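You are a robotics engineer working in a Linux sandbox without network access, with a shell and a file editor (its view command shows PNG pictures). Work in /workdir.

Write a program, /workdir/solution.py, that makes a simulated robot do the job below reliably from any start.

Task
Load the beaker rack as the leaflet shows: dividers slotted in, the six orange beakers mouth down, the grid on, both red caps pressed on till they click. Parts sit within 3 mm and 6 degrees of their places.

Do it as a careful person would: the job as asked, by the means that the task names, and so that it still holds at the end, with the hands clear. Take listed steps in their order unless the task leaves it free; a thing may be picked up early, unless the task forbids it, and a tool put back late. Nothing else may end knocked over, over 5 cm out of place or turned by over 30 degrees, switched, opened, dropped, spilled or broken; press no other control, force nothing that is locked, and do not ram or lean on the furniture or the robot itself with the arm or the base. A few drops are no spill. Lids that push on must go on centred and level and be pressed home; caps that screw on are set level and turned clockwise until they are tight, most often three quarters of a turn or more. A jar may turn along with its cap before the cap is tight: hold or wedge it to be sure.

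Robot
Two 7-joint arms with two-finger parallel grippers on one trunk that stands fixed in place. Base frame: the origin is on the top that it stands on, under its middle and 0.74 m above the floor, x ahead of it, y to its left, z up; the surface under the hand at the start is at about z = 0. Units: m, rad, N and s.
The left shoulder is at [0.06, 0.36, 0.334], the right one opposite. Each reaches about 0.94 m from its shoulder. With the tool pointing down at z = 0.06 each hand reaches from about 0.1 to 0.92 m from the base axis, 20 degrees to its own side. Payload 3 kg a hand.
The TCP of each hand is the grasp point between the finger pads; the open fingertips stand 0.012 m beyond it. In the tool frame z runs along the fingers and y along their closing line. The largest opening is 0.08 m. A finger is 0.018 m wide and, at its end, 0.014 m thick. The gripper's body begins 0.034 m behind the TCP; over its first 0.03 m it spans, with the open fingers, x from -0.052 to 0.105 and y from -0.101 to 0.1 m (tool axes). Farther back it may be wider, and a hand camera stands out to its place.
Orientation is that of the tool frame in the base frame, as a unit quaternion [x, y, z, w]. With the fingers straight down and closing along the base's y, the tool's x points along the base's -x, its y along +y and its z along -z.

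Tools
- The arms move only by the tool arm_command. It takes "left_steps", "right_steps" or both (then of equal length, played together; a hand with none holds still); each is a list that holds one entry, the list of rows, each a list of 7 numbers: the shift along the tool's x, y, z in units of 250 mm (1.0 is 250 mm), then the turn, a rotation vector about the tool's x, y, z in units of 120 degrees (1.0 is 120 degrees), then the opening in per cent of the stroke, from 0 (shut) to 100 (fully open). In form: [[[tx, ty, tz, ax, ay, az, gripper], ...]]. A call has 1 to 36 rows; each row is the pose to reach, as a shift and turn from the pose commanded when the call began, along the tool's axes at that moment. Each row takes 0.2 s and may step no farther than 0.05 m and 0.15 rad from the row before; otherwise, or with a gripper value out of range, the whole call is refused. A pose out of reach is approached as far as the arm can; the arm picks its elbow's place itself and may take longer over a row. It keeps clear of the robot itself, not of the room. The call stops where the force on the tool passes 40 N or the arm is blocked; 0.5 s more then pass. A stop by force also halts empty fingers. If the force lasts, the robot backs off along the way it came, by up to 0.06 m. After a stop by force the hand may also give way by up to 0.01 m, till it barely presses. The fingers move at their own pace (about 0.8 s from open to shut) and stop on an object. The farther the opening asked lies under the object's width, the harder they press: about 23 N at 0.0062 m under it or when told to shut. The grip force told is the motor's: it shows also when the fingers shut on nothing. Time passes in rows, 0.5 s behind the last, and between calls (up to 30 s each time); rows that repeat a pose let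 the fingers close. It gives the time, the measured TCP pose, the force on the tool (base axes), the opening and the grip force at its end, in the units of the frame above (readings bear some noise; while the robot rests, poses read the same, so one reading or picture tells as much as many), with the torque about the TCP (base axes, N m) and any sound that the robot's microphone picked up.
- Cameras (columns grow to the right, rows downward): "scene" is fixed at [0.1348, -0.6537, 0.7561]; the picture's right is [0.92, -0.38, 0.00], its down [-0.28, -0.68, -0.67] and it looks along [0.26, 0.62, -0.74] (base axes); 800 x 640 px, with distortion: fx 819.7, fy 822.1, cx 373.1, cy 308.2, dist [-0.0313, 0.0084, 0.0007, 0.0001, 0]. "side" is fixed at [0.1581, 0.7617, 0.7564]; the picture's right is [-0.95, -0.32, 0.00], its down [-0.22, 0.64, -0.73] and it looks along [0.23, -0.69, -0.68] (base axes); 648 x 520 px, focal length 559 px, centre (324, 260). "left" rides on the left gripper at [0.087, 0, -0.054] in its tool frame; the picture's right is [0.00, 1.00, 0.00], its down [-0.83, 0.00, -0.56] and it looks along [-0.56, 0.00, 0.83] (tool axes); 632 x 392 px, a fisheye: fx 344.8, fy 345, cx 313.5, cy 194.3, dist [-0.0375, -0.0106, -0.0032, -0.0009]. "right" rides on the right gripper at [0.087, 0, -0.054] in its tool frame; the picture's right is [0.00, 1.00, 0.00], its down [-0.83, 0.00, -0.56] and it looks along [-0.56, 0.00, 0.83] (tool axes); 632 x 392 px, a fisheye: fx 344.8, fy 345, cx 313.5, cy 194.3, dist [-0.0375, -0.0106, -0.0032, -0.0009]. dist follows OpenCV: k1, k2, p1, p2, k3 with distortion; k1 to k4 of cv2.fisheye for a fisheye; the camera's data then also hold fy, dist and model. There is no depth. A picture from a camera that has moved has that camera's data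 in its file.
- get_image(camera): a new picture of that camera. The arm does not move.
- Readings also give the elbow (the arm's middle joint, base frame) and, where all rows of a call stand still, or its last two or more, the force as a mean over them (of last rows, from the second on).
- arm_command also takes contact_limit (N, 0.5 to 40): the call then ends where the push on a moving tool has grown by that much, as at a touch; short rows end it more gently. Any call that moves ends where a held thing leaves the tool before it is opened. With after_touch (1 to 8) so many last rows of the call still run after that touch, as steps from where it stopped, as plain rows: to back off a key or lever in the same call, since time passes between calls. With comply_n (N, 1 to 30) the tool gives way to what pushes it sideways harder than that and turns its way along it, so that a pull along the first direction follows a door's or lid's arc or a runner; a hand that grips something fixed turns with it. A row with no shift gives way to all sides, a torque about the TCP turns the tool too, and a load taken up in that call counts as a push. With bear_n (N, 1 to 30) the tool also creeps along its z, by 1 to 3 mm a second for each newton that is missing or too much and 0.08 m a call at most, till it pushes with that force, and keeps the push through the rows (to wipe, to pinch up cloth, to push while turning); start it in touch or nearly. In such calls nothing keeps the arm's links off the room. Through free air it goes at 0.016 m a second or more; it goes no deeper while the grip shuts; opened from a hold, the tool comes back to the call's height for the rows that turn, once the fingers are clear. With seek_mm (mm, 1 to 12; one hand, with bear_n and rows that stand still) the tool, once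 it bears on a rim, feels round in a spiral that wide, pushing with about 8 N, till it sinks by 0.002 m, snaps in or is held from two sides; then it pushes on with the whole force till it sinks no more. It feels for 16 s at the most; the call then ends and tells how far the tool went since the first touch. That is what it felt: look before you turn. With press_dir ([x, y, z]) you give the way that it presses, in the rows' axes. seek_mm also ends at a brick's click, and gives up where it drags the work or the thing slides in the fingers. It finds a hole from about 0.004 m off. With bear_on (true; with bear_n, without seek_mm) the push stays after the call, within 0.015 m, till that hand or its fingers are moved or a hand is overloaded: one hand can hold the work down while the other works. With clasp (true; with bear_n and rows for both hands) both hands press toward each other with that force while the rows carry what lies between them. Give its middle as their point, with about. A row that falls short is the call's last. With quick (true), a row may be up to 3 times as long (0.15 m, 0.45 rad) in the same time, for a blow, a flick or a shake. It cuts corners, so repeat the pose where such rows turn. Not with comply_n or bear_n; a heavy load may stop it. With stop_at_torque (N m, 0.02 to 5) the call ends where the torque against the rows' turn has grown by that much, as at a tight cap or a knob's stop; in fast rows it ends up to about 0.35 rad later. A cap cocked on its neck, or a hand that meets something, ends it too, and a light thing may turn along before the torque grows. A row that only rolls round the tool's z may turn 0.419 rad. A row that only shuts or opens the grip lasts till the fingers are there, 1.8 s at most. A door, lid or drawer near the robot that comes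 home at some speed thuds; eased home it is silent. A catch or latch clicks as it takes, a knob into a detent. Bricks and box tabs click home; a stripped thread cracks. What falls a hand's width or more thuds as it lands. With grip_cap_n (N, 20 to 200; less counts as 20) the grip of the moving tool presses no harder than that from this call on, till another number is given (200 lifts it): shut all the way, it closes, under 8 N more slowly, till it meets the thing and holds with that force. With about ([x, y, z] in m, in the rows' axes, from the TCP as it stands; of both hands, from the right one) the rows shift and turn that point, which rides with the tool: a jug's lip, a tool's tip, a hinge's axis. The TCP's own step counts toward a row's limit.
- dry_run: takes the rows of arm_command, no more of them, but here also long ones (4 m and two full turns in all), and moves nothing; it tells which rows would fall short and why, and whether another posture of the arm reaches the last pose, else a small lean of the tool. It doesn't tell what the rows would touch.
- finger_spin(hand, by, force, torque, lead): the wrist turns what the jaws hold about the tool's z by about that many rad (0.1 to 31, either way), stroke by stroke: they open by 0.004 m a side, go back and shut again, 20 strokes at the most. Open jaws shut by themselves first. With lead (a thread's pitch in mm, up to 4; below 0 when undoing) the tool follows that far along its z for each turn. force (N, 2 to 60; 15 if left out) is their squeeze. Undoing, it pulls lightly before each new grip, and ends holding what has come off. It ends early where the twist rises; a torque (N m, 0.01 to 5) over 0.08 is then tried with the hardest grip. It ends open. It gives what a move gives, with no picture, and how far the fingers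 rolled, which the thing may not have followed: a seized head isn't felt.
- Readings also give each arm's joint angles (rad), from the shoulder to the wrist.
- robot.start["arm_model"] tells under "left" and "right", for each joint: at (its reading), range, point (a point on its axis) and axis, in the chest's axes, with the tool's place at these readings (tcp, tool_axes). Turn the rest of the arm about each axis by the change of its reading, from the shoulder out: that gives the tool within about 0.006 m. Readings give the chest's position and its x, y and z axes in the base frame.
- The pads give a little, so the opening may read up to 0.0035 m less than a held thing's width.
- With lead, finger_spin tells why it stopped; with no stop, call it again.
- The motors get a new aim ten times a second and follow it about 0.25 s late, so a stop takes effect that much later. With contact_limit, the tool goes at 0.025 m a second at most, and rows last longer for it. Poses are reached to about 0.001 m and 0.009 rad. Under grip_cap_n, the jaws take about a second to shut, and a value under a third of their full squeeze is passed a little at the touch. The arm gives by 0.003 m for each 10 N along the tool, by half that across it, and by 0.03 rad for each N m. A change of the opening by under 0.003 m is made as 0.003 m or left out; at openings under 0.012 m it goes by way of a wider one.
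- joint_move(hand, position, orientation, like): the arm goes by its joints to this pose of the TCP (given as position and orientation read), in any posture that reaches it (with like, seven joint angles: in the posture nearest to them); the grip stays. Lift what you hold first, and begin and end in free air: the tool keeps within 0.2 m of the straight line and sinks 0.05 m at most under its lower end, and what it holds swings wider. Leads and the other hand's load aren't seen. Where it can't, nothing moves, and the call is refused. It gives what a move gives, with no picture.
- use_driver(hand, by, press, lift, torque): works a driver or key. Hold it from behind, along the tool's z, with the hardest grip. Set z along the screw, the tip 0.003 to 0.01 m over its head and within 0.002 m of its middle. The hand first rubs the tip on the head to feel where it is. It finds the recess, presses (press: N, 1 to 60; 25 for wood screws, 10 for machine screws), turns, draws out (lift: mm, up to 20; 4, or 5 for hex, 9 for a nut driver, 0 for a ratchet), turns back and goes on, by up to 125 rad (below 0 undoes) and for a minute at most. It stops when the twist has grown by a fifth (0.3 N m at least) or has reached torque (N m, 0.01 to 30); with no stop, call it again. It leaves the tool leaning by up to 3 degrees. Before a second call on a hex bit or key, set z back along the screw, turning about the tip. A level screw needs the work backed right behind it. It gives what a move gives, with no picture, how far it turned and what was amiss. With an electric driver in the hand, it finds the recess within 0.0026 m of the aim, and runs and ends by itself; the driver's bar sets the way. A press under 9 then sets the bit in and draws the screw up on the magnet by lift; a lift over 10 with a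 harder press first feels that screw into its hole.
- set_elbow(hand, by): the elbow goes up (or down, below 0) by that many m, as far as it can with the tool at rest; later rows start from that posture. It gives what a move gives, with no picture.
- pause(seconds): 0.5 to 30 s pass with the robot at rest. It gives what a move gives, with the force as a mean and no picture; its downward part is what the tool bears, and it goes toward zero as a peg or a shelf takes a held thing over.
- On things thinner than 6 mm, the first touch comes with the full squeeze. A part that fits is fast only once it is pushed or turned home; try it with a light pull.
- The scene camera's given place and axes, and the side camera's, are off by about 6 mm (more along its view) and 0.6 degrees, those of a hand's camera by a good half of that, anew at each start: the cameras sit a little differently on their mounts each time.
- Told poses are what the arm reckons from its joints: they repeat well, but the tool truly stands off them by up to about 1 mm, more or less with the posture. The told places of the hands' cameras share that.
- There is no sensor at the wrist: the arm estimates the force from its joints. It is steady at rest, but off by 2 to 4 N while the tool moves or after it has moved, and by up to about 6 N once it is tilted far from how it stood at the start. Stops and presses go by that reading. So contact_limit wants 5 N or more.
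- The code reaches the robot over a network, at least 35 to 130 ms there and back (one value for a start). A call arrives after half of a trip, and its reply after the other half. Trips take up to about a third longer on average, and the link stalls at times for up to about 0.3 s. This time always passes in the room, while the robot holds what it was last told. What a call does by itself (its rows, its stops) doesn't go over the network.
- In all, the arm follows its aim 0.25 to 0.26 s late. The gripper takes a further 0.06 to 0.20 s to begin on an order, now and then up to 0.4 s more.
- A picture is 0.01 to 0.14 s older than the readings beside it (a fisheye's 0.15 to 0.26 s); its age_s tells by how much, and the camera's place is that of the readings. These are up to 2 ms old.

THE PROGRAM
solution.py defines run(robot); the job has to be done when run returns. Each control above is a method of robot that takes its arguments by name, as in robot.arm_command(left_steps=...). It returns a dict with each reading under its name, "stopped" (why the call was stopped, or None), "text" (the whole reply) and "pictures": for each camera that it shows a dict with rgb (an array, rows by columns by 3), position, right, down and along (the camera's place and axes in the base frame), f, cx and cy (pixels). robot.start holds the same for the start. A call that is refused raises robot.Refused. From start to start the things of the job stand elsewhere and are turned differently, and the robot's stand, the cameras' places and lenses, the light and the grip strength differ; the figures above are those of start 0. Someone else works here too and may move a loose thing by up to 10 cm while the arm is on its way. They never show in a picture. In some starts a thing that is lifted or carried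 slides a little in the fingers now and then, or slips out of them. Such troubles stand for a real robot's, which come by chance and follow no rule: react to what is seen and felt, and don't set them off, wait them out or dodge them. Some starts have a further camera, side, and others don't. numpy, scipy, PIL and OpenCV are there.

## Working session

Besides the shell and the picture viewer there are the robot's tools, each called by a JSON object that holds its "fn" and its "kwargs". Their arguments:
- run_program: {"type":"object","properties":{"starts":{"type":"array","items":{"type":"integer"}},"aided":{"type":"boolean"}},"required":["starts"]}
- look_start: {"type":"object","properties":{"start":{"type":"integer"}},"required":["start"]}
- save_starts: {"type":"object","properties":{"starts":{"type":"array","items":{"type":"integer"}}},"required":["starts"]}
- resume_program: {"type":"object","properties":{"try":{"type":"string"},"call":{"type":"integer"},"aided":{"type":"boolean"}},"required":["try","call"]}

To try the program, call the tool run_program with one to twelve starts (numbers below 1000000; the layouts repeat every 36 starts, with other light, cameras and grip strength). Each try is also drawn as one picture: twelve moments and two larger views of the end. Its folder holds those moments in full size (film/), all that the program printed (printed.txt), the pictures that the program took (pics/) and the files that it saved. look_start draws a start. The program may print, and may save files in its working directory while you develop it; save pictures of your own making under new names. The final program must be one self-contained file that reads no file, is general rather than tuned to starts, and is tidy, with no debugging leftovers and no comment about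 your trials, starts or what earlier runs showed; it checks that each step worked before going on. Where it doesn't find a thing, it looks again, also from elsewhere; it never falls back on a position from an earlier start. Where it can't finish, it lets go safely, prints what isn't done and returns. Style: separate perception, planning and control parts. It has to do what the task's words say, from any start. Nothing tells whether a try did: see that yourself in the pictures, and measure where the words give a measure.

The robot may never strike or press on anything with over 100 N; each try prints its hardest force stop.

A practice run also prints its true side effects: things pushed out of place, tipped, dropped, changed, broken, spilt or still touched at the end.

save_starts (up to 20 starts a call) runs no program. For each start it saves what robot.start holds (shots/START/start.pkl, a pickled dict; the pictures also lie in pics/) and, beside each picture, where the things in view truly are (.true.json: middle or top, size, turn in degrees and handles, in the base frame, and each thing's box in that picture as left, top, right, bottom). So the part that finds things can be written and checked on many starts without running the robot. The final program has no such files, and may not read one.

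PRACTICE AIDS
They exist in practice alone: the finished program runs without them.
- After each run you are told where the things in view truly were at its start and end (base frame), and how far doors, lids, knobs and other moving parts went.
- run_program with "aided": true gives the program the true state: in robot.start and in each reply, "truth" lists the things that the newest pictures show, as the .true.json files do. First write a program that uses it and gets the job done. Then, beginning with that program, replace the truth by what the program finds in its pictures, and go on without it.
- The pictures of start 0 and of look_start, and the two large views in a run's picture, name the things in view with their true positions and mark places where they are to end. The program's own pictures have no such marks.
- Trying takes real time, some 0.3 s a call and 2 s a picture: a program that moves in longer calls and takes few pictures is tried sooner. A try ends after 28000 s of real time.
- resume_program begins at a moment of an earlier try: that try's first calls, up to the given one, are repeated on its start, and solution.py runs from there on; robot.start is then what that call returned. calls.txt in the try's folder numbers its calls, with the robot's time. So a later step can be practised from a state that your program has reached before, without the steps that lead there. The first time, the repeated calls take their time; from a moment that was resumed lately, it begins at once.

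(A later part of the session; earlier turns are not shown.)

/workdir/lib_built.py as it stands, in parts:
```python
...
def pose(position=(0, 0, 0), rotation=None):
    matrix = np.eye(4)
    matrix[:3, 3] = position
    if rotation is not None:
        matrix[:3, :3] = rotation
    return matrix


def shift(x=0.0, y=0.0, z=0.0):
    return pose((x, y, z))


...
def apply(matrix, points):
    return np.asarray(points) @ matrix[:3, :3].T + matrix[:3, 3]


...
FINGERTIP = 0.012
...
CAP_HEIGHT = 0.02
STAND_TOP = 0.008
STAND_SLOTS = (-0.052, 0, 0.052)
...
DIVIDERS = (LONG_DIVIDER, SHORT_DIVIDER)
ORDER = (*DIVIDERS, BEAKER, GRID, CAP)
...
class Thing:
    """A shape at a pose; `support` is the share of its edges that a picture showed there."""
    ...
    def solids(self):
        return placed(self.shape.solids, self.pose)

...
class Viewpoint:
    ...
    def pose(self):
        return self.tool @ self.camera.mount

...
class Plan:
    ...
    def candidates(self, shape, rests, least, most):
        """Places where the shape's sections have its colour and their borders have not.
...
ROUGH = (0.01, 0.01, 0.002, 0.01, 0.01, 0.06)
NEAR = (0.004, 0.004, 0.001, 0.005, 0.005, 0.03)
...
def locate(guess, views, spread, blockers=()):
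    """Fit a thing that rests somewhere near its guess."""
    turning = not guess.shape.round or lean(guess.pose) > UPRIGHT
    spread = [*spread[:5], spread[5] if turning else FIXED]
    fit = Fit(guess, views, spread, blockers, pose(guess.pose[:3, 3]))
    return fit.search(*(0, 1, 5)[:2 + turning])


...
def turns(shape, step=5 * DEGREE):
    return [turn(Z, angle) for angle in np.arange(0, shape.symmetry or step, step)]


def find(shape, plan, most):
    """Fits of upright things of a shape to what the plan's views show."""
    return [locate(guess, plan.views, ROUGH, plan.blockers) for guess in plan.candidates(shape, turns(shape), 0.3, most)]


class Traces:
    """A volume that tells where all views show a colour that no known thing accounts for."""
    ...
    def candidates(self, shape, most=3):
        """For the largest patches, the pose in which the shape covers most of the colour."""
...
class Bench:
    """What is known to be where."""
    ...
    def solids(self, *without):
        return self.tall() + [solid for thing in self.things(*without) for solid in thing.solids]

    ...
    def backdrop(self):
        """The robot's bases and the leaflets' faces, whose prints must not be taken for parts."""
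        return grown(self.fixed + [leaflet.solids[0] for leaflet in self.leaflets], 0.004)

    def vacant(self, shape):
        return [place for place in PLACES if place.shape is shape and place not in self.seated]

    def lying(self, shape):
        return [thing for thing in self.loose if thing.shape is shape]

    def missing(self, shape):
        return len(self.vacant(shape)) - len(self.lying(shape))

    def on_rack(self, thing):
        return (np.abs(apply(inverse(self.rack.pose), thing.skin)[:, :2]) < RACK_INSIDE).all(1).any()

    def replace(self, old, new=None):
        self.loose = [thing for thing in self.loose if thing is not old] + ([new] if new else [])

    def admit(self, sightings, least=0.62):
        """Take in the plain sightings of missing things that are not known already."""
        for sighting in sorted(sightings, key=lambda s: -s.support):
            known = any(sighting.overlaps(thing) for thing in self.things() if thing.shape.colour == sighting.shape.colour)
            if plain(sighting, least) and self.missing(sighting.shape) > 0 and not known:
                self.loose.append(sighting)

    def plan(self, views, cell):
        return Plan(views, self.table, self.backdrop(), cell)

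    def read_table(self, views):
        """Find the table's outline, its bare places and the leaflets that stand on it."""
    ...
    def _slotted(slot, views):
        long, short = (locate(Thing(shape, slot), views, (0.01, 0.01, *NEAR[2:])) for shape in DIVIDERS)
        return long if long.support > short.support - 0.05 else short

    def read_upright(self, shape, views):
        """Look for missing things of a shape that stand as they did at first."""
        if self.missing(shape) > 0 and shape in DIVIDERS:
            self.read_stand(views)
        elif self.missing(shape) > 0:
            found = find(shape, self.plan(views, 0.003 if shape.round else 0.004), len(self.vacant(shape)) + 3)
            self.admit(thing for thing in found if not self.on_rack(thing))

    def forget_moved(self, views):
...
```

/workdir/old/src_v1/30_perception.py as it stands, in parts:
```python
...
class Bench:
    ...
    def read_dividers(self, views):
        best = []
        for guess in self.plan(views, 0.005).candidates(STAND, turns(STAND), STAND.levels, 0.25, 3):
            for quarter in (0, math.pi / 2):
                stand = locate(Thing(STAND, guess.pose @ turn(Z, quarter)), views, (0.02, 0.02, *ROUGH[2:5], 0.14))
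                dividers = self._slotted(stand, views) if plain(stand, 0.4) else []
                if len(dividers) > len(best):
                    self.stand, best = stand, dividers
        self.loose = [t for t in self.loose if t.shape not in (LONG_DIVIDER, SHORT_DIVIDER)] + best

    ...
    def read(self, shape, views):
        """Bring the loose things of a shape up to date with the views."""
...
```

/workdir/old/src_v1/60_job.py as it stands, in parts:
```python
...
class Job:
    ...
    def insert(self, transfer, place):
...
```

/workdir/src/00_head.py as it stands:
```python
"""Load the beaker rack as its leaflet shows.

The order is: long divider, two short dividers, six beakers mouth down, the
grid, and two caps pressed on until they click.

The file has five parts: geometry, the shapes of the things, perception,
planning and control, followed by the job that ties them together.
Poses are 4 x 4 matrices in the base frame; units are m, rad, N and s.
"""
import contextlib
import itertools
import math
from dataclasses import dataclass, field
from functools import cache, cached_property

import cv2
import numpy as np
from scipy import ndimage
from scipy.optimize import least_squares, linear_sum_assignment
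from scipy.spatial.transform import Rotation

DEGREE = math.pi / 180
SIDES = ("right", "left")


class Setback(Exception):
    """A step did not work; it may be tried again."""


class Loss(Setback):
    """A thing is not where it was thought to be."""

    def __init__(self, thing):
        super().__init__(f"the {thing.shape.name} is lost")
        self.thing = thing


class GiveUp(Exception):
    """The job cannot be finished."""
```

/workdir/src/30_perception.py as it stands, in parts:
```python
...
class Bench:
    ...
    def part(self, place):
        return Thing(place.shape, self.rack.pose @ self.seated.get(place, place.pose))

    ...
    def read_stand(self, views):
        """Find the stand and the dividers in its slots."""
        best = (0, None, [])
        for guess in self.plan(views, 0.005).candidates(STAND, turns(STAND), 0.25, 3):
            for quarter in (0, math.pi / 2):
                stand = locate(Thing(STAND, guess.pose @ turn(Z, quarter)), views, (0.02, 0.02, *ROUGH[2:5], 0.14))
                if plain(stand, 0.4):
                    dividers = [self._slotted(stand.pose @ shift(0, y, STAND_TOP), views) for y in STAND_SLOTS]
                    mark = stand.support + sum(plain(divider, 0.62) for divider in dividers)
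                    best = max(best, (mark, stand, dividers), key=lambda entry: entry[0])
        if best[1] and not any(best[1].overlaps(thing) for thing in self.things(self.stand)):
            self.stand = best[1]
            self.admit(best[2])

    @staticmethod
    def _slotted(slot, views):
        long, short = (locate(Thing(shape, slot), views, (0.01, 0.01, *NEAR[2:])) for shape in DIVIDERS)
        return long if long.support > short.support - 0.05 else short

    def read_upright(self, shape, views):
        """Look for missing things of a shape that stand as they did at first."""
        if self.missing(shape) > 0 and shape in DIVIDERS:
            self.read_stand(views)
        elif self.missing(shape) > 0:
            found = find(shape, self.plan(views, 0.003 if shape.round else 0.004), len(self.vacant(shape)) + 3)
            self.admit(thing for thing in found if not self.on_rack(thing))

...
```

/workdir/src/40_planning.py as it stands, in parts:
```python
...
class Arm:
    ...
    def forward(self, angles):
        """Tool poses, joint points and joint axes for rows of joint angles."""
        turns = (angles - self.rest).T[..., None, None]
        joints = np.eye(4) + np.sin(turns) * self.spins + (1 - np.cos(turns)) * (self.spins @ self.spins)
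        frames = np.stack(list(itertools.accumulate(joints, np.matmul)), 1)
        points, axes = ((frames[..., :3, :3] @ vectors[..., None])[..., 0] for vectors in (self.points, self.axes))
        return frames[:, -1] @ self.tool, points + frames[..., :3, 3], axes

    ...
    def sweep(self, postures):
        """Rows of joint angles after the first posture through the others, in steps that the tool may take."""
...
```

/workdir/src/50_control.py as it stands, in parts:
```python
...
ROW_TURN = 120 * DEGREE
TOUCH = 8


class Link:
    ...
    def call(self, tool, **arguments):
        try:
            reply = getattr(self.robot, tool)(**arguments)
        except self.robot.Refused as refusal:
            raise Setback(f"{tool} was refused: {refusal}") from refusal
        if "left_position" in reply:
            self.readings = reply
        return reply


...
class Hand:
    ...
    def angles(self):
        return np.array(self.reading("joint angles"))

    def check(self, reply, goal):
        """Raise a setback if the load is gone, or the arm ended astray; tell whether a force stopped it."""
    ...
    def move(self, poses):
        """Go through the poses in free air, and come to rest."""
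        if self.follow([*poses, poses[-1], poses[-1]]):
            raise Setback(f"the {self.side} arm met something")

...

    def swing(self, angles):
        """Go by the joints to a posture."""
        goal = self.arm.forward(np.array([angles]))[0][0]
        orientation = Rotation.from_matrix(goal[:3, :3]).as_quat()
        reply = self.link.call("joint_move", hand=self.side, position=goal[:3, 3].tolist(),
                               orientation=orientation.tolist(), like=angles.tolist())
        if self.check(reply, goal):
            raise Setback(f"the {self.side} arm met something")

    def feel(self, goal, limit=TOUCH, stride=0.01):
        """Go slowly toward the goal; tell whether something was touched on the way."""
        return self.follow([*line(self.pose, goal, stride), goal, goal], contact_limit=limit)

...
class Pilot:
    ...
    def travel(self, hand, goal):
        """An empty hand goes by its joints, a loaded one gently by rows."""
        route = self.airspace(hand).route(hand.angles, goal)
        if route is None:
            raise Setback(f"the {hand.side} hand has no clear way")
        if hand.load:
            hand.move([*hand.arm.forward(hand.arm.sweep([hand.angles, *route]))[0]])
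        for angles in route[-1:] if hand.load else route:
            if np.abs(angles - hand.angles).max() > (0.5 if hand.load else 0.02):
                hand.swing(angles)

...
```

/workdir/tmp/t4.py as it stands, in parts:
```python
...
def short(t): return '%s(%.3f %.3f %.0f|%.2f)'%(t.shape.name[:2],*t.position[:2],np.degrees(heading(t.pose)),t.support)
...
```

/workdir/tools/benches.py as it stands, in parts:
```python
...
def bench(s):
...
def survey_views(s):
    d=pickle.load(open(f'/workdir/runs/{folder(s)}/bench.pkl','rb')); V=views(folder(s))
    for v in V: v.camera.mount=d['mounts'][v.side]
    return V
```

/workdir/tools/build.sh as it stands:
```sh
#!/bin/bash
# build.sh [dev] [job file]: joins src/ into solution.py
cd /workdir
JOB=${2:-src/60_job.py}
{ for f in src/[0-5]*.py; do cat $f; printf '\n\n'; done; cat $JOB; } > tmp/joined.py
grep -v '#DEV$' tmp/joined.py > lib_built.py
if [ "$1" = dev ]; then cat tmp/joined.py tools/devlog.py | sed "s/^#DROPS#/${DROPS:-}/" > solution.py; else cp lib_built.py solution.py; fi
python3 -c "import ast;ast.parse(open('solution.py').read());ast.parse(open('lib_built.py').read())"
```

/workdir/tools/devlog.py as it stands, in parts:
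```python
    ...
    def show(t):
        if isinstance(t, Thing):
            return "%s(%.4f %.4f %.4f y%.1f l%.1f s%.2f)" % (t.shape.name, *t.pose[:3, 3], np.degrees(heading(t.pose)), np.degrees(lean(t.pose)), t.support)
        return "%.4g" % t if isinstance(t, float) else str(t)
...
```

```bash
cd /workdir; cat src/60_job.py
```

```text
# =============================================================================
# The job
# =============================================================================

SETBACKS_PER_KIND = 14
FAR, CLOSE = 0.32, 0.22
SEARCH_HEIGHT = 0.19
TOUR = [(x, y, 0) for x in (0.2, 0.45) for y in (-0.3, 0, 0.3)]
SLIDING = (0.003, 0.0005, 0.006, 0.005, 0.05, 0.01)
ASKEW = (0.008, 0.002, 0.01, 0.06, 0.12, 0.04)
SEAT_SHIFT, SEAT_RISE = 0.002, 0.003


class Job:
    """The steps of the job, each with its check."""

    def __init__(self, robot):
        link = Link(robot)
        self.hands = {side: Hand(link, side) for side in SIDES}
        arms = {side: hand.arm for side, hand in self.hands.items()}
        self.bench = Bench(fixed_solids([arm.shoulder for arm in arms.values()]))
        self.pilot = Pilot(self.hands, self.bench)
        self.planner = Planner(arms, self.bench)
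        self.lost = {}          # for each shape, where one of its things was last known
        self.unclicked = 0
        self.attempt = None     # the arm and the pose of its tool in the step under way

    def run(self):
        self.persist(self.survey, 2)
        for shape in ORDER:
            self.persist(lambda: self.load(shape), SETBACKS_PER_KIND)
        self.persist(self.finish, 3)

    def persist(self, step, patience):
        """Do the step, and begin it again after setbacks."""
        for _ in range(patience + 1):
            try:
                return step()
            except Loss as loss:
                self.lose(loss.thing)
                reason = loss
            except Setback as setback:
                if self.attempt:
                    self.planner.shun(*self.attempt)
                reason = setback
            note("SETBACK", reason, *[h.pose[:3, 3] * 1000 for h in self.hands.values() if not self.pilot.parked(h)])  #DEV
            self.attempt = None
        raise GiveUp(reason)

    def lose(self, thing):
        self.bench.replace(thing)
        self.lost[thing.shape] = thing.middle * (1, 1, 0)

    def load(self, shape):
        """Bring all things of a shape into their places."""
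        while self.bench.vacant(shape):
            self.regain()
            holder = next((hand for hand in self.hands.values() if hand.load), None)
            if holder:
                self.deliver(holder)
            elif self.bench.missing(shape) > 0:
                self.search(shape)
            else:
                self.fetch(shape)
            self.attempt = None

    def regain(self):
        """Bring both hands into free air, wherever the last step left them."""
        for hand in self.hands.values():
            if not hand.load and hand.asked < hand.width:
                hand.grip(min(STROKE, hand.width + 0.008))
            self.pilot.withdraw(hand)

    def finish(self):
        self.regain()
        for hand in self.hands.values():
            self.pilot.park(hand)

    def let_go(self):
        """Bring what is held back to where it was taken, and clear the bench."""
        for hand in self.hands.values():
            if hand.load:
                self.pilot.withdraw(hand)
                self.pilot.travel(hand, self.pilot.above(hand, hand.load.source))
                hand.feel(hand.load.source)
                hand.release(min(STROKE, hand.width + 0.01))
        self.finish()

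    # ---- finding things ---------------------------------------------------------

    def survey(self):
        """Find the table, the rack and the parts, and calibrate both cameras on the rack."""
        bench, pilot, views = self.bench, self.pilot, []
        for hand in self.hands.values():
            hand.slide(shift(z=max(0, 0.36 - hand.pose[2, 3])) @ hand.pose)
        for hand in self.hands.values():
            pilot.park(pilot.other(hand))
            y = 0.2 * np.sign(hand.arm.shoulder[1])
            views += [pilot.look_from(hand, gaze((x, y, 0), 0, 30 * DEGREE, 0.45)) for x in (0.46, 0.27)]
        bench.read_table(views)
        bench.unknown_height = 0
        bench.rack = bench.guess_rack(views)
        if bench.rack is None:
            raise Setback("the rack is not in sight")
        for hand in reversed(self.hands.values()):
            self.calibrate(hand)
        bench.read_table(views)
        for shape in ORDER:
            bench.read_upright(shape, views)
        bench.read_bare(views)
        note("survey", *bench.things(), len(bench.bare), len(bench.leaflets))  #DEV

    def calibrate(self, hand):
        bench, pilot = self.bench, self.pilot
        pilot.park(pilot.other(hand))
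        options = vantages(pilot.airspace(hand), bench.rack.pose[:3, 3] + 0.02 * Z, 0.24)
        views = []
        for count in (6, 4, 4) if len(options) else ():
            chosen = spread_out(options, hand.arm, count)
            options = options[[not (option == chosen).all((1, 2)).any() for option in options]]
            views += [pilot.look_from(hand, tool) for tool in chosen]
            rack = calibrate(hand.camera, views, bench.rack)
            if rack:
                bench.rack = rack
                note("cal", hand.side, bench.rack, between(CAMERA_MOUNT, hand.camera.mount), len(views))  #DEV
                return
        raise Setback(f"the {hand.side} camera cannot be calibrated on the rack")

    def review(self, views):
        """Keep up with beakers and caps that have been moved."""
        for thing in self.bench.forget_moved(views):
            note("moved", thing)  #DEV
            self.lose(thing)
        for shape in (BEAKER, CAP):
            if shape in self.lost and not any(hand.load for hand in self.hands.values()):
                self.bench.read_upright(shape, views)

    def search(self, shape):
        """Look for missing things: first where one was last known, then all over the table."""
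        bench, pilot = self.bench, self.pilot
        first = self.lost.get(shape, bench.rack.middle)
        others = sorted([bench.rack.middle, *np.array(TOUR)], key=lambda spot: np.linalg.norm(spot - first))
        for spot in [first, *others]:
            spot = np.clip(spot, (0.15, -0.4, 0.03), (0.5, 0.45, 0.03))
            bench.unknown_height = SEARCH_HEIGHT
            hand = pilot.onlooker(spot, FAR)
            points = spot + np.c_[circle(0.09), np.zeros(40)]
            views = pilot.look_at(hand, points, bench.solids(), FAR, 4)
            bench.unknown_height = 0
            if not views:
                continue
            bench.read_rack(views)
            self.review(views)
            bench.read_upright(shape, views)
            if bench.missing(shape) > 0:
                self.pursue(shape, views, np.clip(rectangle(0.25, 0.25, *spot[:2]), bench.table.min(0), bench.table.max(0)))
            note("search", spot, *bench.lying(shape))  #DEV
            if bench.missing(shape) <= 0:
                return
        raise GiveUp(f"a {shape.name} is nowhere to be seen")

    def pursue(self, shape, views, outline):
        """Go close to whatever may be a missing thing, and take it in if it is one."""
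        bench, pilot = self.bench, self.pilot
        for guess in bench.suspects(shape, views, outline):
            rough = settle(guess, views, bench.solids())
            note("suspect", guess, rough, rough.count)  #DEV
            if bench.missing(shape) > 0 and (guess.support > 0.5 or plain(rough, 0.4)):
                guess = rough if plain(rough) else guess
                bench.unknown_height = guess.skin[:, 2].max()
                close = pilot.look_at(pilot.onlooker(guess.middle, CLOSE), guess.skin, bench.solids(), CLOSE, 3)
                bench.unknown_height = 0
                seen = settle(guess, close + views * (not shape.round), bench.solids())
                note("  close", seen, seen.count)  #DEV
                bench.admit([seen])

    def find_rack(self, hand):
        """Find the rack anew after it has been moved."""
        bench = self.bench
        views = self.pilot.look_at(hand, bench.rack.skin, bench.tall(), FAR, 3)
        before = bench.rack
        for guess in [before, *bench.plan(views, 0.005).candidates(RACK, turns(RACK), 0.1, 2)]:
            yaw = wrap(heading(guess.pose) - heading(before.pose), math.pi)
            guess = Thing(RACK, pose(guess.pose[:3, 3] * (1, 1, 0)) @ turn(Z, heading(before.pose) + yaw) @ shift(z=0.002))
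            bench.rack = guess
            bench.rack = locate(guess, views, (0.025, 0.025, 0.003, 0.03, 0.03, 0.15), bench.solids(guess))
            if plain(bench.rack, 0.6):
                return
        bench.rack = before
        raise Setback("the rack is not where it was")

    # ---- taking things ----------------------------------------------------------

    def fetch(self, shape):
        bench, pilot = self.bench, self.pilot
        move = self.planner.next_move(shape)
        if move is None:
            raise GiveUp(f"no hand can take the {shape.name} where it lies")
        thing, grip, hand = move.take.thing, move.take.grip, self.hands[move.take.side]
        load = Load(shape, inverse(grip.tool), width=grip.width, usual=grip in usual_grips(shape))
        self.attempt = hand.side, thing.pose @ move.take.tool
        top = pilot.above(hand, thing.pose @ move.take.tool, load)
        pilot.park(pilot.other(hand))
        hand.grip(STROKE)
        views = pilot.look_at(hand, thing.skin, bench.solids(thing), CLOSE, 1, [top])
        views.append(pilot.look_from(hand, top))
        seen = locate(thing, views, ROUGH, bench.solids(thing))
        note("pick", hand.side, seen, "moved", between(thing.pose, seen.pose), "grip", tw(grip.tool), round(move.mark, 2), "place" if move.place else "partner" if move.partner else "relay")  #DEV
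        if not plain(seen):
            raise Loss(thing)
        bench.replace(thing, seen)
        known = list(bench.loose)
        self.review(views)
        if bench.loose != known:
            return

        tool = seen.pose @ move.take.tool
        hand.grip(grip.taking)
        for goal in (backed_off(tool, BACK_OFF), backed_off(tool, -0.0015 * grip.graze)):
            if hand.feel(goal) and not (grip.graze and gap(hand.pose, tool)[0] < 0.003):
                self.confirm(hand, seen)
                raise Setback(f"the fingers met something on their way to the {shape.name}")
            self.confirm(hand, seen)
        hand.grip(0)
        note("gripped", hand.width, hand.reading("finger_force"))  #DEV
        if not -0.0045 < hand.width - grip.width < 0.003 or hand.width < grip.width / 2:
            self.planner.shun(*self.attempt)
            raise Loss(seen)
        load.source = hand.pose
        hand.load = load
        bench.replace(seen)
        if shape not in DIVIDERS:
            load.first = in_hand(load, [hand.snap()], hand.pose, SLIDING)
        pilot.withdraw(hand)

    def confirm(self, hand, thing):
        """Make sure that the thing has stayed where it is being reached for."""
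        seen = locate(thing, [hand.snap()], NEAR, self.bench.solids(thing))
        note("  confirm", seen.count, round(seen.support, 2), between(thing.pose, seen.pose))  #DEV
        if seen.count >= 20 and seen.support < 0.45:
            raise Loss(thing)

    # ---- leaving things ---------------------------------------------------------

    def deliver(self, hand):
        planner, load = self.planner, hand.load
        grip = load.grip
        takes = [Take(hand.side, hand.held(), grip)]
        direct = load.usual and load.refusals < 3
        move = (planner.seating(takes) if direct else None) or planner.roundabout(takes)
        if move is None:
            self.put_back(hand)
            return
        self.attempt = hand.side, move.goal @ grip.tool
        if move.place:
            self.seat(hand, move)
        elif move.partner:
            self.hand_over(hand, move)
        else:
            self.set_down(hand, move.goal @ grip.tool, Thing(load.shape, resting(move.goal)))

    def put_back(self, hand):
        source, load = hand.load.source, hand.load
        self.attempt = hand.side, source
        self.set_down(hand, source, Thing(load.shape, source @ load.pose))
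        raise Setback(f"the {load.shape.name} can be brought nowhere as it is held")

    def set_down(self, hand, tool, left):
        """Leave the load at this pose of the tool, where it is expected to come to rest as `left`."""
        pilot, width = self.pilot, hand.load.width
        pilot.park(pilot.other(hand))
        pilot.travel(hand, pilot.above(hand, tool))
        note("set down", hand.side, left, tw(tool))  #DEV
        if hand.feel(backed_off(tool, BACK_OFF)) or hand.feel(tool, stride=0.004) and gap(hand.pose, tool)[0] > 0.012:
            raise Setback(f"the {left.shape.name} met something on its way down")
        hand.release(min(STROKE, width + 0.018))
        self.bench.loose.append(left)
        pilot.withdraw(hand)

    def measure(self, hand, with_rack):
        """Let the other hand's camera tell how the load sits in the fingers, and where the rack is."""
        bench, pilot, helper = self.bench, self.pilot, self.pilot.other(hand)
        helper.grip(STROKE)
        views = pilot.look_at(helper, hand.held().skin, bench.tall(), CLOSE, 3, aside=True)
        blockers = hand.arm.solids(hand.angles, hand.width, 0.001)
        seen = in_hand(hand.load, views, hand.pose, ASKEW, blockers + bench.solids())
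        note("measured", len(views), seen.count, round(seen.support, 2), between(hand.load.pose, seen.pose, np.eye(4)))  #DEV
        if plain(seen):
            hand.load.pose = seen.pose
            hand.load.first = None
        return plain(seen) and (not with_rack or bench.read_rack(views, hand.solids(0.003)))

    def hand_over(self, hand, move):
        pilot, taker, grip, shape = self.pilot, self.pilot.other(hand), move.partner, hand.load.shape
        pilot.park(taker)
        pilot.travel(hand, move.goal @ inverse(hand.load.pose))
        note("handover", hand.side, tw(move.goal), tw(grip.tool))  #DEV
        if not self.measure(hand, False):
            raise Setback(f"the held {shape.name} cannot be made out")
        hand.slide(move.goal @ inverse(hand.load.pose))
        tool = hand.held().pose @ grip.tool
        taker.grip(grip.taking)
        pilot.travel(taker, tool @ shift(z=-0.06))
        touched = taker.feel(tool)
        if not touched:
            taker.grip(0)
        if touched or not grip.width / 2 < taker.width < grip.width + 0.003:
            taker.grip(grip.taking)
            taker.slide(tool @ shift(z=-0.06))
            raise Setback(f"the other hand missed the {shape.name}")
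        source = hand.load.source @ hand.load.pose @ grip.tool
        hand.release(min(STROKE, hand.width + 0.016))
        taker.load = Load(shape, inverse(grip.tool), width=grip.width, source=source)
        hand.slide(hand.pose @ shift(z=-0.05), 0.01)
        pilot.park(hand)

    def seat(self, hand, move):
        """Put the load into its place in the rack."""
        bench, pilot, load, place = self.bench, self.pilot, hand.load, move.place
        seat = inverse(bench.rack.pose) @ move.goal
        mouth = place.mouth - place.pose[2, 3]

        def tool(height):
            return bench.rack.pose @ shift(z=height) @ seat @ inverse(load.pose)

        pilot.park(pilot.other(hand))
        pilot.travel(hand, pilot.above(hand, tool(0)))
        measured = (load.refusals or not load.usual) and self.measure(hand, True)
        pilot.park(pilot.other(hand))
        views = []
        if not measured and not self.sight(hand, views):
            self.find_rack(hand)
            return
        if hand.feel(tool(mouth + 0.01)):
            load.refusals += 1
            raise Setback(f"the {load.shape.name} met something over the rack")
        if not measured:
            self.sight(hand, views)
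        for _ in range(2):
            hand.slide(tool(mouth + 0.006))
        hand.clicked = False
        touched = hand.feel(tool(0.001 if place.shape is BEAKER else -0.002), stride=0.003)
        height = (inverse(bench.rack.pose @ seat) @ hand.held().pose)[2, 3]
        note("inserted", hand.side, touched, between(tool(0), hand.pose, bench.rack.pose @ pose((inverse(bench.rack.pose) @ tool(0))[:3, 3])), hand.reading("ft_force"))  #DEV
        if height > 0.009:
            load.refusals += 1
            raise Setback(f"the {load.shape.name} does not go in")
        if place.shape is CAP:
            self.click(hand, tool(-0.015))
        hand.release(load.grip.leaving)
        bench.seated[place] = place.pose
        self.attempt = None
        pilot.withdraw(hand)
        if place.shape is CAP and not hand.clicked:
            self.press(hand, place)
        self.inspect(hand, place)

    def sight(self, hand, views):
        """Bring the rack and the load's seat in the fingers up to date from the hand's own camera."""
        load, view = hand.load, hand.snap()
        views.append(view)
        if load.first and plain(load.first, 0.7):
            now = in_hand(load.first, [view], view.tool, SLIDING)
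            note("  load", now.count, round(now.support, 2), between(load.first.pose, now.pose, pose(load.pose[:3, 3])))  #DEV
            if plain(now, 0.7):
                load.pose, load.first = now.pose @ inverse(load.first.pose) @ load.pose, now
        view.hand += placed(grown(load.solids, 0.002), view.tool)
        return self.bench.read_rack(views)

    def press(self, hand, place):
        """Press a cap home with the shut fingertips."""
        hand.grip(0)
        top = apply(self.bench.part(place).pose, CAP_HEIGHT * Z)
        tool = pose(top, hand.pose[:3, :3]) @ shift(z=-FINGERTIP)
        if not hand.feel(shift(z=0.012) @ tool):
            self.click(hand, shift(z=-0.012) @ tool)
        self.pilot.withdraw(hand)

    @staticmethod
    def click(hand, goal):
        """Push toward the goal, harder each time, until something clicks."""
        for force in (20, 30, 38):
            if not hand.clicked:
                hand.feel(goal, force, 0.001)

    def inspect(self, hand, newest):
        """Check the newest part, and those of its kind before it; what sits badly is loose again."""
        bench, clicked = self.bench, hand.clicked
        hand.grip(STROKE)
        views = [hand.snap()]
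        views += self.pilot.look_at(hand, bench.part(newest).skin, bench.solids(newest), CLOSE, 2, [hand.pose])
        if not bench.read_rack(views):
            self.find_rack(hand)
        for place in [place for place in bench.seated if place.shape is newest.shape]:
            seen, error = bench.read_seat(place, views)
            note("  placed" if place is newest else "    other", seen.count, round(seen.support, 2), error * np.repeat([1e3, 57.3], 3))  #DEV
            allowed = 1 if place is newest else 1.35
            if place.shape is CAP and (clicked or place is not newest):
                continue
            if not plain(seen) and place is newest:
                del bench.seated[place]
                raise Loss(seen)
            if place.shape is CAP:
                self.unclicked += 1
            elif plain(seen) and max(np.hypot(*error[:2]) / SEAT_SHIFT, abs(error[2]) / SEAT_RISE) > allowed:
                del bench.seated[place]
                bench.loose.append(seen)
                raise Setback(f"a {place.shape.name} does not sit in its place")
            elif plain(seen):
                bench.seated[place] = inverse(bench.rack.pose) @ seen.pose

    def undone(self):
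        """What is left to do, in words."""
        left = [f"{len(self.bench.vacant(shape))} x {shape.name} not in place" for shape in ORDER if self.bench.vacant(shape)]
        return left + [f"{self.unclicked} x cap on its pin without a click"] * (self.unclicked > 0)


def run(robot):
    job = Job(robot)
    try:
        job.run()
    except GiveUp as reason:
        print(f"Stopped: {reason}.")
        with contextlib.suppress(GiveUp):
            job.persist(job.let_go, 2)
    print("Not done: " + "; ".join(job.undone()) if job.undone() else "The rack is loaded.")
```

```bash
cd /workdir; cat tools/benches.py tools/data.py; cat tmp/show.py tmp/pics.py tmp/zoom.py; cat tools/plan.py
```

```text
"""Benches of the 36 layouts from the survey runs."""
from data import *
from lib_built import *
np.set_printoptions(precision=3,suppress=True,linewidth=200)
SHAPES={s.name:s for s in (RACK,STAND,LEAFLET,*ORDER)}
def folder(s): return f'{16+s//12:03d}_start{s}'
def bench(s):
    d=pickle.load(open(f'/workdir/runs/{folder(s)}/bench.pkl','rb')); st=log(folder(s))[0][2]
    arms={k:Arm(st,k) for k in SIDES}
    b=Bench(fixed_solids([a.shoulder for a in arms.values()])); b.table=d['table']; b.bare=d['bare']; b.unknown_height=0
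    for n,p,sup in d['things']:
        t=Thing(SHAPES[n],p,sup)
        if t.shape is RACK: b.rack=t
        elif t.shape is STAND: b.stand=t
        elif t.shape is LEAFLET: b.leaflets.append(t)
        else: b.loose.append(t)
    return b,arms
def survey_views(s):
    d=pickle.load(open(f'/workdir/runs/{folder(s)}/bench.pkl','rb')); V=views(folder(s))
    for v in V: v.camera.mount=d['mounts'][v.side]
    return V
"""Loads recorded tries as views."""
import pickle, glob, json, cv2, numpy as np, sys
import lib_built as L
def log(run): return pickle.load(open(f'/workdir/runs/{run}/log.pkl','rb'))
def pictures(run):
    """(side, picture, readings) for each get_image of the run"""
    lg=log(run); files=[f for f in sorted(glob.glob(f'/workdir/runs/{run}/pics/*.png')) if '/000_' not in f]
    out=[]; last=lg[0][2]; k=0
    for name,kw,rep in lg[1:]:
        if name=='get_image' and 'pictures' in rep:
            side=kw['camera']; p=dict(rep['pictures'][side]); p['rgb']=cv2.imread(files[k])[...,::-1].copy(); p['file']=files[k]; k+=1
            out.append((side,p,last))
        elif 'left_position' in rep: last=rep
    return out
def truth(run):
    T={}
    for t in log(run)[0][2].get('truth',[]): T.setdefault(t['name'],[]).append(t)
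    return T
def view(cam,side,p,rd):
    axes=np.array([p['right'],p['down'],p['along']]).T
    turned=L.Rotation.from_matrix(axes@L.CAMERA_MOUNT[:3,:3].T).as_matrix()
    v=L.View(cam,p['rgb'],L.pose(rd[f'{side}_position'],turned),rd[f'{side}_width']); v.side=side; v.p=p; v.rd=rd
    return v
def views(run):
    cams={}; out=[]
    for side,p,rd in pictures(run):
        if side not in cams: cams[side]=L.Camera(p)
        out.append(view(cams[side],side,p,rd))
    return out
def draw(view,things,scale=1,blockers=(),crop=None):
    im=np.clip(view.rgb,0,255).astype(np.uint8)[...,::-1]
    im=cv2.resize(im,None,fx=scale,fy=scale,interpolation=cv2.INTER_CUBIC)
    P=[]
    for t in things:
        o=L.Outline(t,view,t.pose,blockers)
        if len(o.pixels)<2: continue
        d,w=o.match(1.5); P.append(o.pixels)
        for p,dd,ww in zip(o.pixels,d,w):
            q=((p+0.5)*scale-0.5).round().astype(int)
            cv2.circle(im,(int(q[0]),int(q[1])),0 if scale<2 else 1,(0,255,255) if abs(dd)<1.2 and ww>0.3 else (255,0,255),-1)
    if crop and P:
        c=(np.vstack(P).max(0)+np.vstack(P).min(0))/2*scale; x=int(np.clip(c[0]-crop[0]/2,0,im.shape[1]-crop[0])); y=int(np.clip(c[1]-crop[1]/2,0,im.shape[0]-crop[1])); im=im[y:y+crop[1],x:x+crop[0]]
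    return im
def desc(t): return '%s(%.4f %.4f %.4f yaw %.1f lean %.1f s %.2f)'%(t.shape.name,*t.pose[:3,3],np.degrees(L.heading(t.pose)),np.degrees(L.lean(t.pose)),t.support)
import sys; sys.path.insert(0,'tools')
import data, numpy as np, lib_built as L
np.set_printoptions(precision=2,suppress=True,linewidth=200)
lg=data.log(sys.argv[1]); st=lg[0][2]; arms={s:L.Arm(st,s) for s in L.SIDES}
for k in range(int(sys.argv[2]),int(sys.argv[3])+1):
    n,kw,r=lg[k]
    if n=='get_image': continue
    side='left' if 'left_steps' in kw or kw.get('hand')=='left' else 'right'
    if side+'_position' not in r: print(k,r); continue
    P=L.pose(r[side+'_position'],L.Rotation.from_quat(r[side+'_orientation']).as_matrix())
    a,room=arms[side].solve([P])
    print(k,side,len(kw.get(side+'_steps',[[]])[0]),{a:b for a,b in kw.items() if 'steps' not in a},'t%.1f'%r['time'],np.array(r[side+'_position'])*1e3,'q',np.array(r[side+'_joint angles']),'mine',a[0],'F',r[side+'_ft_force'],(r['stopped'] or '')[:90])
    if len(sys.argv)>4: print('     ',r['text'][:int(sys.argv[4])].replace('\n',' | '))
import sys; sys.path.insert(0,'tools')
import data, cv2, numpy as np, glob
from montage import montage
run=sys.argv[1]; lg=data.log(run); files=[f for f in sorted(glob.glob(f'/workdir/runs/{run}/pics/*.png')) if '/000_' not in f]
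idx=[k for k,(n,kw,r) in enumerate(lg) if n=='get_image']; F=dict(zip(idx,files))
sel=[k for k in idx if any(int(a.split('-')[0])<=k<=int(a.split('-')[-1]) for a in sys.argv[3:])]
ims=[cv2.imread(F[k]) for k in sel]
ims=[(255*(i/255.)**0.7).astype(np.uint8) for i in ims]
cols=int(sys.argv[2])
montage(ims,'tmp/a.png',cols,min(632,1500//cols),sel); print(sel)
import sys; sys.path.insert(0,'tools')
import data, cv2, numpy as np, glob
from montage import montage
ims=[];lab=[]
for a in sys.argv[3:]:
    run,k,x,y=a.split(':'); lg=data.log(run); files=[f for f in sorted(glob.glob(f'/workdir/runs/{run}/pics/*.png')) if '/000_' not in f]
    idx=[k for k,(n,kw,r) in enumerate(lg) if n=='get_image']; F=dict(zip(idx,files))
    r=int(sys.argv[2]); im=cv2.imread(F[int(k)]); x=int(np.clip(int(x),r,632-r)); y=int(np.clip(int(y),r,392-r))
    im=im[y-r:y+r,x-r:x+r]; im=(255*(im/max(120,im.max()))**0.7).astype(np.uint8)
    ims.append(im); lab.append(k)
montage(ims,'tmp/a.png',int(sys.argv[1]),1500//int(sys.argv[1]),lab)
"""Plans whole jobs offline on the surveyed benches."""
import os,time
from benches import *
import lib_built as L
if os.environ.get('PARK'):
    az=float(os.environ['PARK'])*DEGREE
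    L.parking=lambda arm:(lambda sg:pose((arm.shoulder[0]+0.4*math.cos(az),arm.shoulder[1]+sg*0.4*math.sin(az),0.34))@downward(az*sg))(np.sign(arm.shoulder[1]))
def plan(s):
    b,arms=bench(s); t1=time.time(); out=[]; P=Planner(arms,b)
    for shape in ORDER:
        while b.vacant(shape) and len(out)<18:
            t=P.next_move(shape) if b.lying(shape) else None
            if t is None: out.append('NONE '+shape.name+str([x.middle[:2] for x in b.lying(shape)])); b.seated.update({p:p.pose for p in b.vacant(shape)}); b.loose=[x for x in b.loose if x.shape is not shape]; break
            g=t.take.grip.tool; out.append('%s%s%.0f %.1f'%(t.take.side[0].upper(),shape.name[0],np.degrees(np.arcsin(g[2,0])),t.mark))
            b.replace(t.take.thing)
            if t.place: b.seated[t.place]=t.place.pose
            else: out[-1]+=' RELAY%s'%t.take.thing.middle[:2]; b.loose.append(Thing(shape,resting(t.goal)))
    print(s,'|'.join(out),'%.0fs'%(time.time()-t1),flush=True)
if __name__=='__main__':
    for s in sys.argv[1:]: plan(int(s))
```

```bash
cd /workdir; python3 - <<'E'
import re
p='src/30_perception.py'; s=open(p).read()
s=s.replace('''        long, short = (locate(Thing(shape, slot), views, (0.01, 0.01, *NEAR[2:])) for shape in DIVIDERS)
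        return long if long.support > short.support - 0.05 else short
''','''        sightings = [locate(Thing(shape, slot), views, (0.01, 0.01, *NEAR[2:])) for shape in DIVIDERS]
        return max(sightings, key=lambda sighting: sighting.count * (sighting.support - 0.45))
''')
s=s.replace('''def find(shape, plan, most):
    """Fits of upright things of a shape to what the plan's views show."""
    return [locate(guess, plan.views, ROUGH, plan.blockers) for guess in plan.candidates(shape, turns(shape), 0.3, most)]


''','')
s=s.replace('''            found = find(shape, self.plan(views, 0.003 if shape.round else 0.004), len(self.vacant(shape)) + 3)
            self.admit(thing for thing in found if not self.on_rack(thing))
''','''            plan = self.plan(views, 0.003 if shape.round else 0.004)
            guesses = plan.candidates(shape, turns(shape), 0.3, len(self.vacant(shape)) + 3)
            blockers = self.backdrop() + self.solids(*self.lying(shape))
            self.admit(locate(guess, views, ROUGH, blockers) for guess in guesses if not self.on_rack(guess))
''')
open(p,'w').write(s)
E
tools/build.sh dev
cat > tmp/sv.py <<'E'
import sys,time; sys.path.insert(0,'tools')
from benches import *
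import lib_built as L
for s in map(int,sys.argv[1:]):
    b0,arms=bench(s); V=survey_views(s)[:4]
    b=Bench(b0.fixed); b.rack=b0.rack; b.unknown_height=0
    b.read_table(V)
    for sh in ORDER: b.read_upright(sh,V)
    out=[]
    for y in STAND_SLOTS:
        ss=[locate(Thing(shape,b.stand.pose@shift(0,y,STAND_TOP)),V,(0.01,0.01,*NEAR[2:])) for shape in DIVIDERS]
        out.append('%d*%.2f/%d*%.2f'%(ss[0].count,ss[0].support,ss[1].count,ss[1].support))
    print(s,[b.missing(sh) for sh in ORDER],' '.join(out),'min',' '.join('%.2f'%min([t.support for t in b.lying(sh)] or [0]) for sh in ORDER),flush=True)
E
export OMP_NUM_THREADS=1 OPENBLAS_NUM_THREADS=1
(timeout 550 python3 tmp/sv.py $(seq 0 17) > tmp/o1.txt 2>&1 & timeout 550 python3 tmp/sv.py $(seq 18 35) > tmp/o2.txt 2>&1; wait); cat tmp/o1.txt tmp/o2.txt
```

```text
0 [0, 0, 0, 0, 0] 1126*0.88/760*0.82 1126*0.59/760*0.84 1124*0.56/762*0.83 min 0.88 0.83 0.92 1.00 0.92
1 [0, 0, 0, 0, 0] 1127*0.51/762*0.75 852*0.62/632*0.81 866*0.75/618*0.72 min 0.75 0.75 0.65 0.75 0.91
2 [0, 0, 0, 0, 0] 1126*0.76/760*0.68 1128*0.63/760*0.91 1128*0.51/760*0.78 min 0.76 0.78 0.87 0.99 0.99
3 [0, 0, 0, 0, 0] 1090*0.91/754*0.82 1092*0.54/754*0.81 1073*0.55/748*0.88 min 0.91 0.81 0.88 0.99 1.00
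4 [0, 0, 0, 0, 0] 1105*0.82/762*0.73 1126*0.55/760*0.88 1126*0.53/760*0.81 min 0.82 0.81 0.85 1.00 0.95
5 [0, 0, 0, 0, 0] 1127*0.81/760*0.68 1127*0.65/760*0.95 1127*0.52/760*0.83 min 0.81 0.83 0.92 1.00 0.99
6 [0, 0, 0, 0, 0] 1120*0.54/762*0.87 1126*0.57/760*0.84 1127*0.89/760*0.78 min 0.89 0.84 0.95 1.00 1.00
7 [0, 0, 0, 0, 0] 1124*0.50/760*0.79 1126*0.61/760*0.89 1126*0.84/760*0.74 min 0.84 0.79 0.90 1.00 0.96
8 [0, 0, 0, 0, 0] 1127*0.76/760*0.66 1127*0.63/760*0.93 1127*0.51/760*0.77 min 0.76 0.77 0.92 0.99 0.94
9 [0, 0, 0, 0, 0] 1126*0.84/760*0.70 1126*0.61/760*0.93 1127*0.54/760*0.82 min 0.84 0.82 0.91 0.99 1.00
10 [0, 0, 0, 0, 0] 1118*0.78/762*0.65 1126*0.54/760*0.85 1128*0.61/760*0.91 min 0.78 0.85 0.95 1.00 0.93
11 [0, 0, 0, 0, 0] 1128*0.57/760*0.90 1124*0.57/760*0.82 1127*0.80/760*0.68 min 0.80 0.82 0.88 1.00 1.00
12 [0, 0, 0, 0, 0] 1126*0.54/760*0.85 1126*0.56/760*0.87 1126*0.79/760*0.66 min 0.79 0.85 0.86 0.97 0.96
13 [0, 0, 0, 0, 0] 1126*0.78/760*0.70 1126*0.63/760*0.91 1126*0.53/760*0.79 min 0.78 0.79 0.91 1.00 1.00
14 [0, 0, 0, 0, 0] 1126*0.77/760*0.63 1127*0.62/760*0.87 1127*0.46/760*0.83 min 0.77 0.83 0.67 0.94 0.95
15 [0, 0, 0, 0, 0] 1126*0.90/760*0.80 1126*0.63/760*0.86 1126*0.61/762*0.88 min 0.90 0.86 0.91 1.00 0.97
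16 [0, 0, 0, 0, 0] 1117*0.84/762*0.73 1126*0.52/760*0.86 1126*0.55/760*0.83 min 0.84 0.83 0.87 1.00 0.99
17 [0, 0, 0, 0, 0] 1126*0.56/762*0.89 1126*0.54/760*0.81 1126*0.90/760*0.79 min 0.90 0.81 0.93 1.00 0.97
18 [0, 0, 0, 0, 0] 1126*0.80/760*0.69 1126*0.61/760*0.92 1126*0.55/760*0.84 min 0.80 0.84 0.89 1.00 0.97
19 [0, 0, 0, 0, 0] 1123*0.53/762*0.85 1126*0.59/760*0.84 1126*0.84/760*0.76 min 0.84 0.84 0.94 1.00 0.95
20 [0, 0, 0, 0, 0] 1127*0.54/760*0.84 1128*0.58/760*0.89 1127*0.73/760*0.63 min 0.73 0.84 0.93 1.00 0.97
21 [0, 0, 0, 0, 0] 1126*0.81/760*0.70 1128*0.65/760*0.93 1126*0.62/760*0.91 min 0.81 0.91 0.90 0.99 0.95
22 [0, 0, 0, 0, 0] 1126*0.90/760*0.81 1124*0.54/760*0.79 1126*0.55/762*0.87 min 0.90 0.79 0.96 1.00 0.97
23 [0, 0, 0, 0, 0] 1124*0.59/760*0.91 1126*0.51/760*0.82 1111*0.80/762*0.72 min 0.80 0.82 0.71 0.98 0.98
24 [0, 0, 0, 0, 0] 1126*0.88/760*0.75 1126*0.62/760*0.92 1126*0.51/760*0.79 min 0.88 0.79 0.92 0.99 0.98
25 [0, 0, 0, 0, 0] 1126*0.78/760*0.70 1126*0.63/760*0.95 1126*0.48/760*0.77 min 0.78 0.77 0.85 1.00 1.00
26 [0, 0, 0, 0, 0] 1127*0.49/760*0.78 1127*0.62/760*0.96 1127*0.81/760*0.72 min 0.81 0.78 0.91 0.99 0.98
27 [0, 0, 0, 0, 0] 1127*0.49/760*0.81 1127*0.63/760*0.94 1127*0.76/760*0.68 min 0.76 0.81 0.93 1.00 0.97
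28 [0, 0, 0, 0, 0] 1126*0.48/760*0.79 1128*0.59/760*0.93 1126*0.88/760*0.73 min 0.88 0.79 0.93 1.00 0.99
29 [0, 0, 0, 0, 0] 1123*0.56/762*0.87 1128*0.63/760*0.85 1127*0.85/760*0.79 min 0.85 0.85 0.88 1.00 0.70
30 [0, 0, 0, 0, 0] 1126*0.78/760*0.66 1124*0.69/760*0.95 1126*0.57/760*0.82 min 0.78 0.82 0.91 1.00 0.98
31 [0, 0, 0, 0, 0] 1128*0.50/760*0.76 1127*0.63/760*0.89 1127*0.82/760*0.69 min 0.82 0.76 0.92 1.00 0.99
32 [0, 0, 0, 0, 0] 1119*0.49/762*0.85 817*0.60/604*0.95 835*0.88/601*0.76 min 0.88 0.85 0.90 0.99 1.00
33 [0, 0, 0, 0, 0] 1126*0.69/760*0.67 1126*0.56/760*0.86 1126*0.49/760*0.80 min 0.69 0.80 0.93 1.00 0.84
34 [1, 0, 0, 0, 0] 877*0.67/635*0.77 916*0.58/653*0.89 1124*0.48/762*0.82 min 0.00 0.82 0.93 1.00 0.89
35 [0, 0, 0, 0, 0] 1126*0.73/760*0.64 1126*0.60/760*0.89 1124*0.53/760*0.80 min 0.73 0.80 0.94 0.99 1.00
```

```bash
cd /workdir; python3 - <<'E'
p='src/30_perception.py'; s=open(p).read()
s=s.replace('''                    dividers = [self._slotted(stand.pose @ shift(0, y, STAND_TOP), views) for y in STAND_SLOTS]
''','''                    dividers = self._slotted(stand, views)
''')
a=s.index('    def _slotted(slot, views):'); b=s.index('    def read_upright')
s=s[:a]+'''    def _slotted(stand, views):
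        """Sightings for the stand's slots: the long divider where it fits best, and short ones."""
        long, short = ([locate(Thing(shape, stand.pose @ shift(0, y, STAND_TOP)), views, (0.01, 0.01, *NEAR[2:]))
                        for y in STAND_SLOTS] for shape in DIVIDERS)
        lead = [first.support - second.support for first, second in zip(long, short)]
        return [long[k] if lead[k] >= max(*lead, -0.17) else short[k] for k in range(len(lead))]

'''+s[b:]
open(p,'w').write(s)

p='src/00_head.py'; s=open(p).read()
s=s.replace('''class Loss(Setback):''','''class Refusal(Setback):
    """The robot would not carry out a call."""


class Loss(Setback):''')
open(p,'w').write(s)

p='src/50_control.py'; s=open(p).read()
s=s.replace('raise Setback(f"{tool} was refused','raise Refusal(f"{tool} was refused')
a=s.index('    def swing(self, angles):'); b=s.index('    def feel(')
s=s[:a]+'''    def glide(self, postures):
        """Go by rows along the way that the joints would take through the postures."""
        self.move([*self.arm.forward(self.arm.sweep([self.angles, *postures]))[0]])

    def swing(self, angles):
        """Go by the joints to a posture, or by rows where the robot will not."""
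        if abs(angles[0] - self.angles[0]) > WIDE_SWING:
            self.swing((angles + self.angles) / 2)
        goal = self.arm.forward(np.array([angles]))[0][0]
        orientation = Rotation.from_matrix(goal[:3, :3]).as_quat()
        try:
            reply = self.link.call("joint_move", hand=self.side, position=goal[:3, 3].tolist(),
                                   orientation=orientation.tolist(), like=angles.tolist())
        except Refusal:
            self.glide([angles])
            return
        if self.check(reply, goal):
            raise Setback(f"the {self.side} arm met something")

'''+s[b:]
s=s.replace('''            hand.move([*hand.arm.forward(hand.arm.sweep([hand.angles, *route]))[0]])
''','''            hand.glide(route)
''')
s=s.replace('TOUCH = 8\n','TOUCH = 8\nWIDE_SWING = 1.6\n')
open(p,'w').write(s)

p='src/60_job.py'; s=open(p).read()
s=s.replace('''        top = apply(self.bench.part(place).pose, CAP_HEIGHT * Z)
        tool = pose(top, hand.pose[:3, :3]) @ shift(z=-FINGERTIP)
''','''        tips = np.array([(x, 0, FINGERTIP) for x in (-0.008, 0, 0.008)]) @ hand.pose[:3, :3].T
        tip = tips[np.argmin(tips[:, 2] - 0.0005 * np.array([0, 1, 0]))]
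        tool = pose(apply(self.bench.part(place).pose, CAP_HEIGHT * Z) - tip, hand.pose[:3, :3])
''')
open(p,'w').write(s)
E
tools/build.sh dev; export OMP_NUM_THREADS=1 OPENBLAS_NUM_THREADS=1; timeout 300 python3 tmp/sv.py 34 1 33
```

```text
34 [0, 0, 0, 0, 0] 877*0.67/635*0.77 916*0.58/653*0.89 1124*0.48/762*0.82 min 0.67 0.82 0.93 1.00 0.89
1 [0, 0, 0, 0, 0] 1127*0.51/762*0.75 852*0.62/632*0.81 866*0.75/618*0.72 min 0.75 0.75 0.65 0.75 0.91
33 [0, 0, 0, 0, 0] 1126*0.69/760*0.67 1126*0.56/760*0.86 1126*0.49/760*0.80 min 0.69 0.80 0.93 1.00 0.84
```

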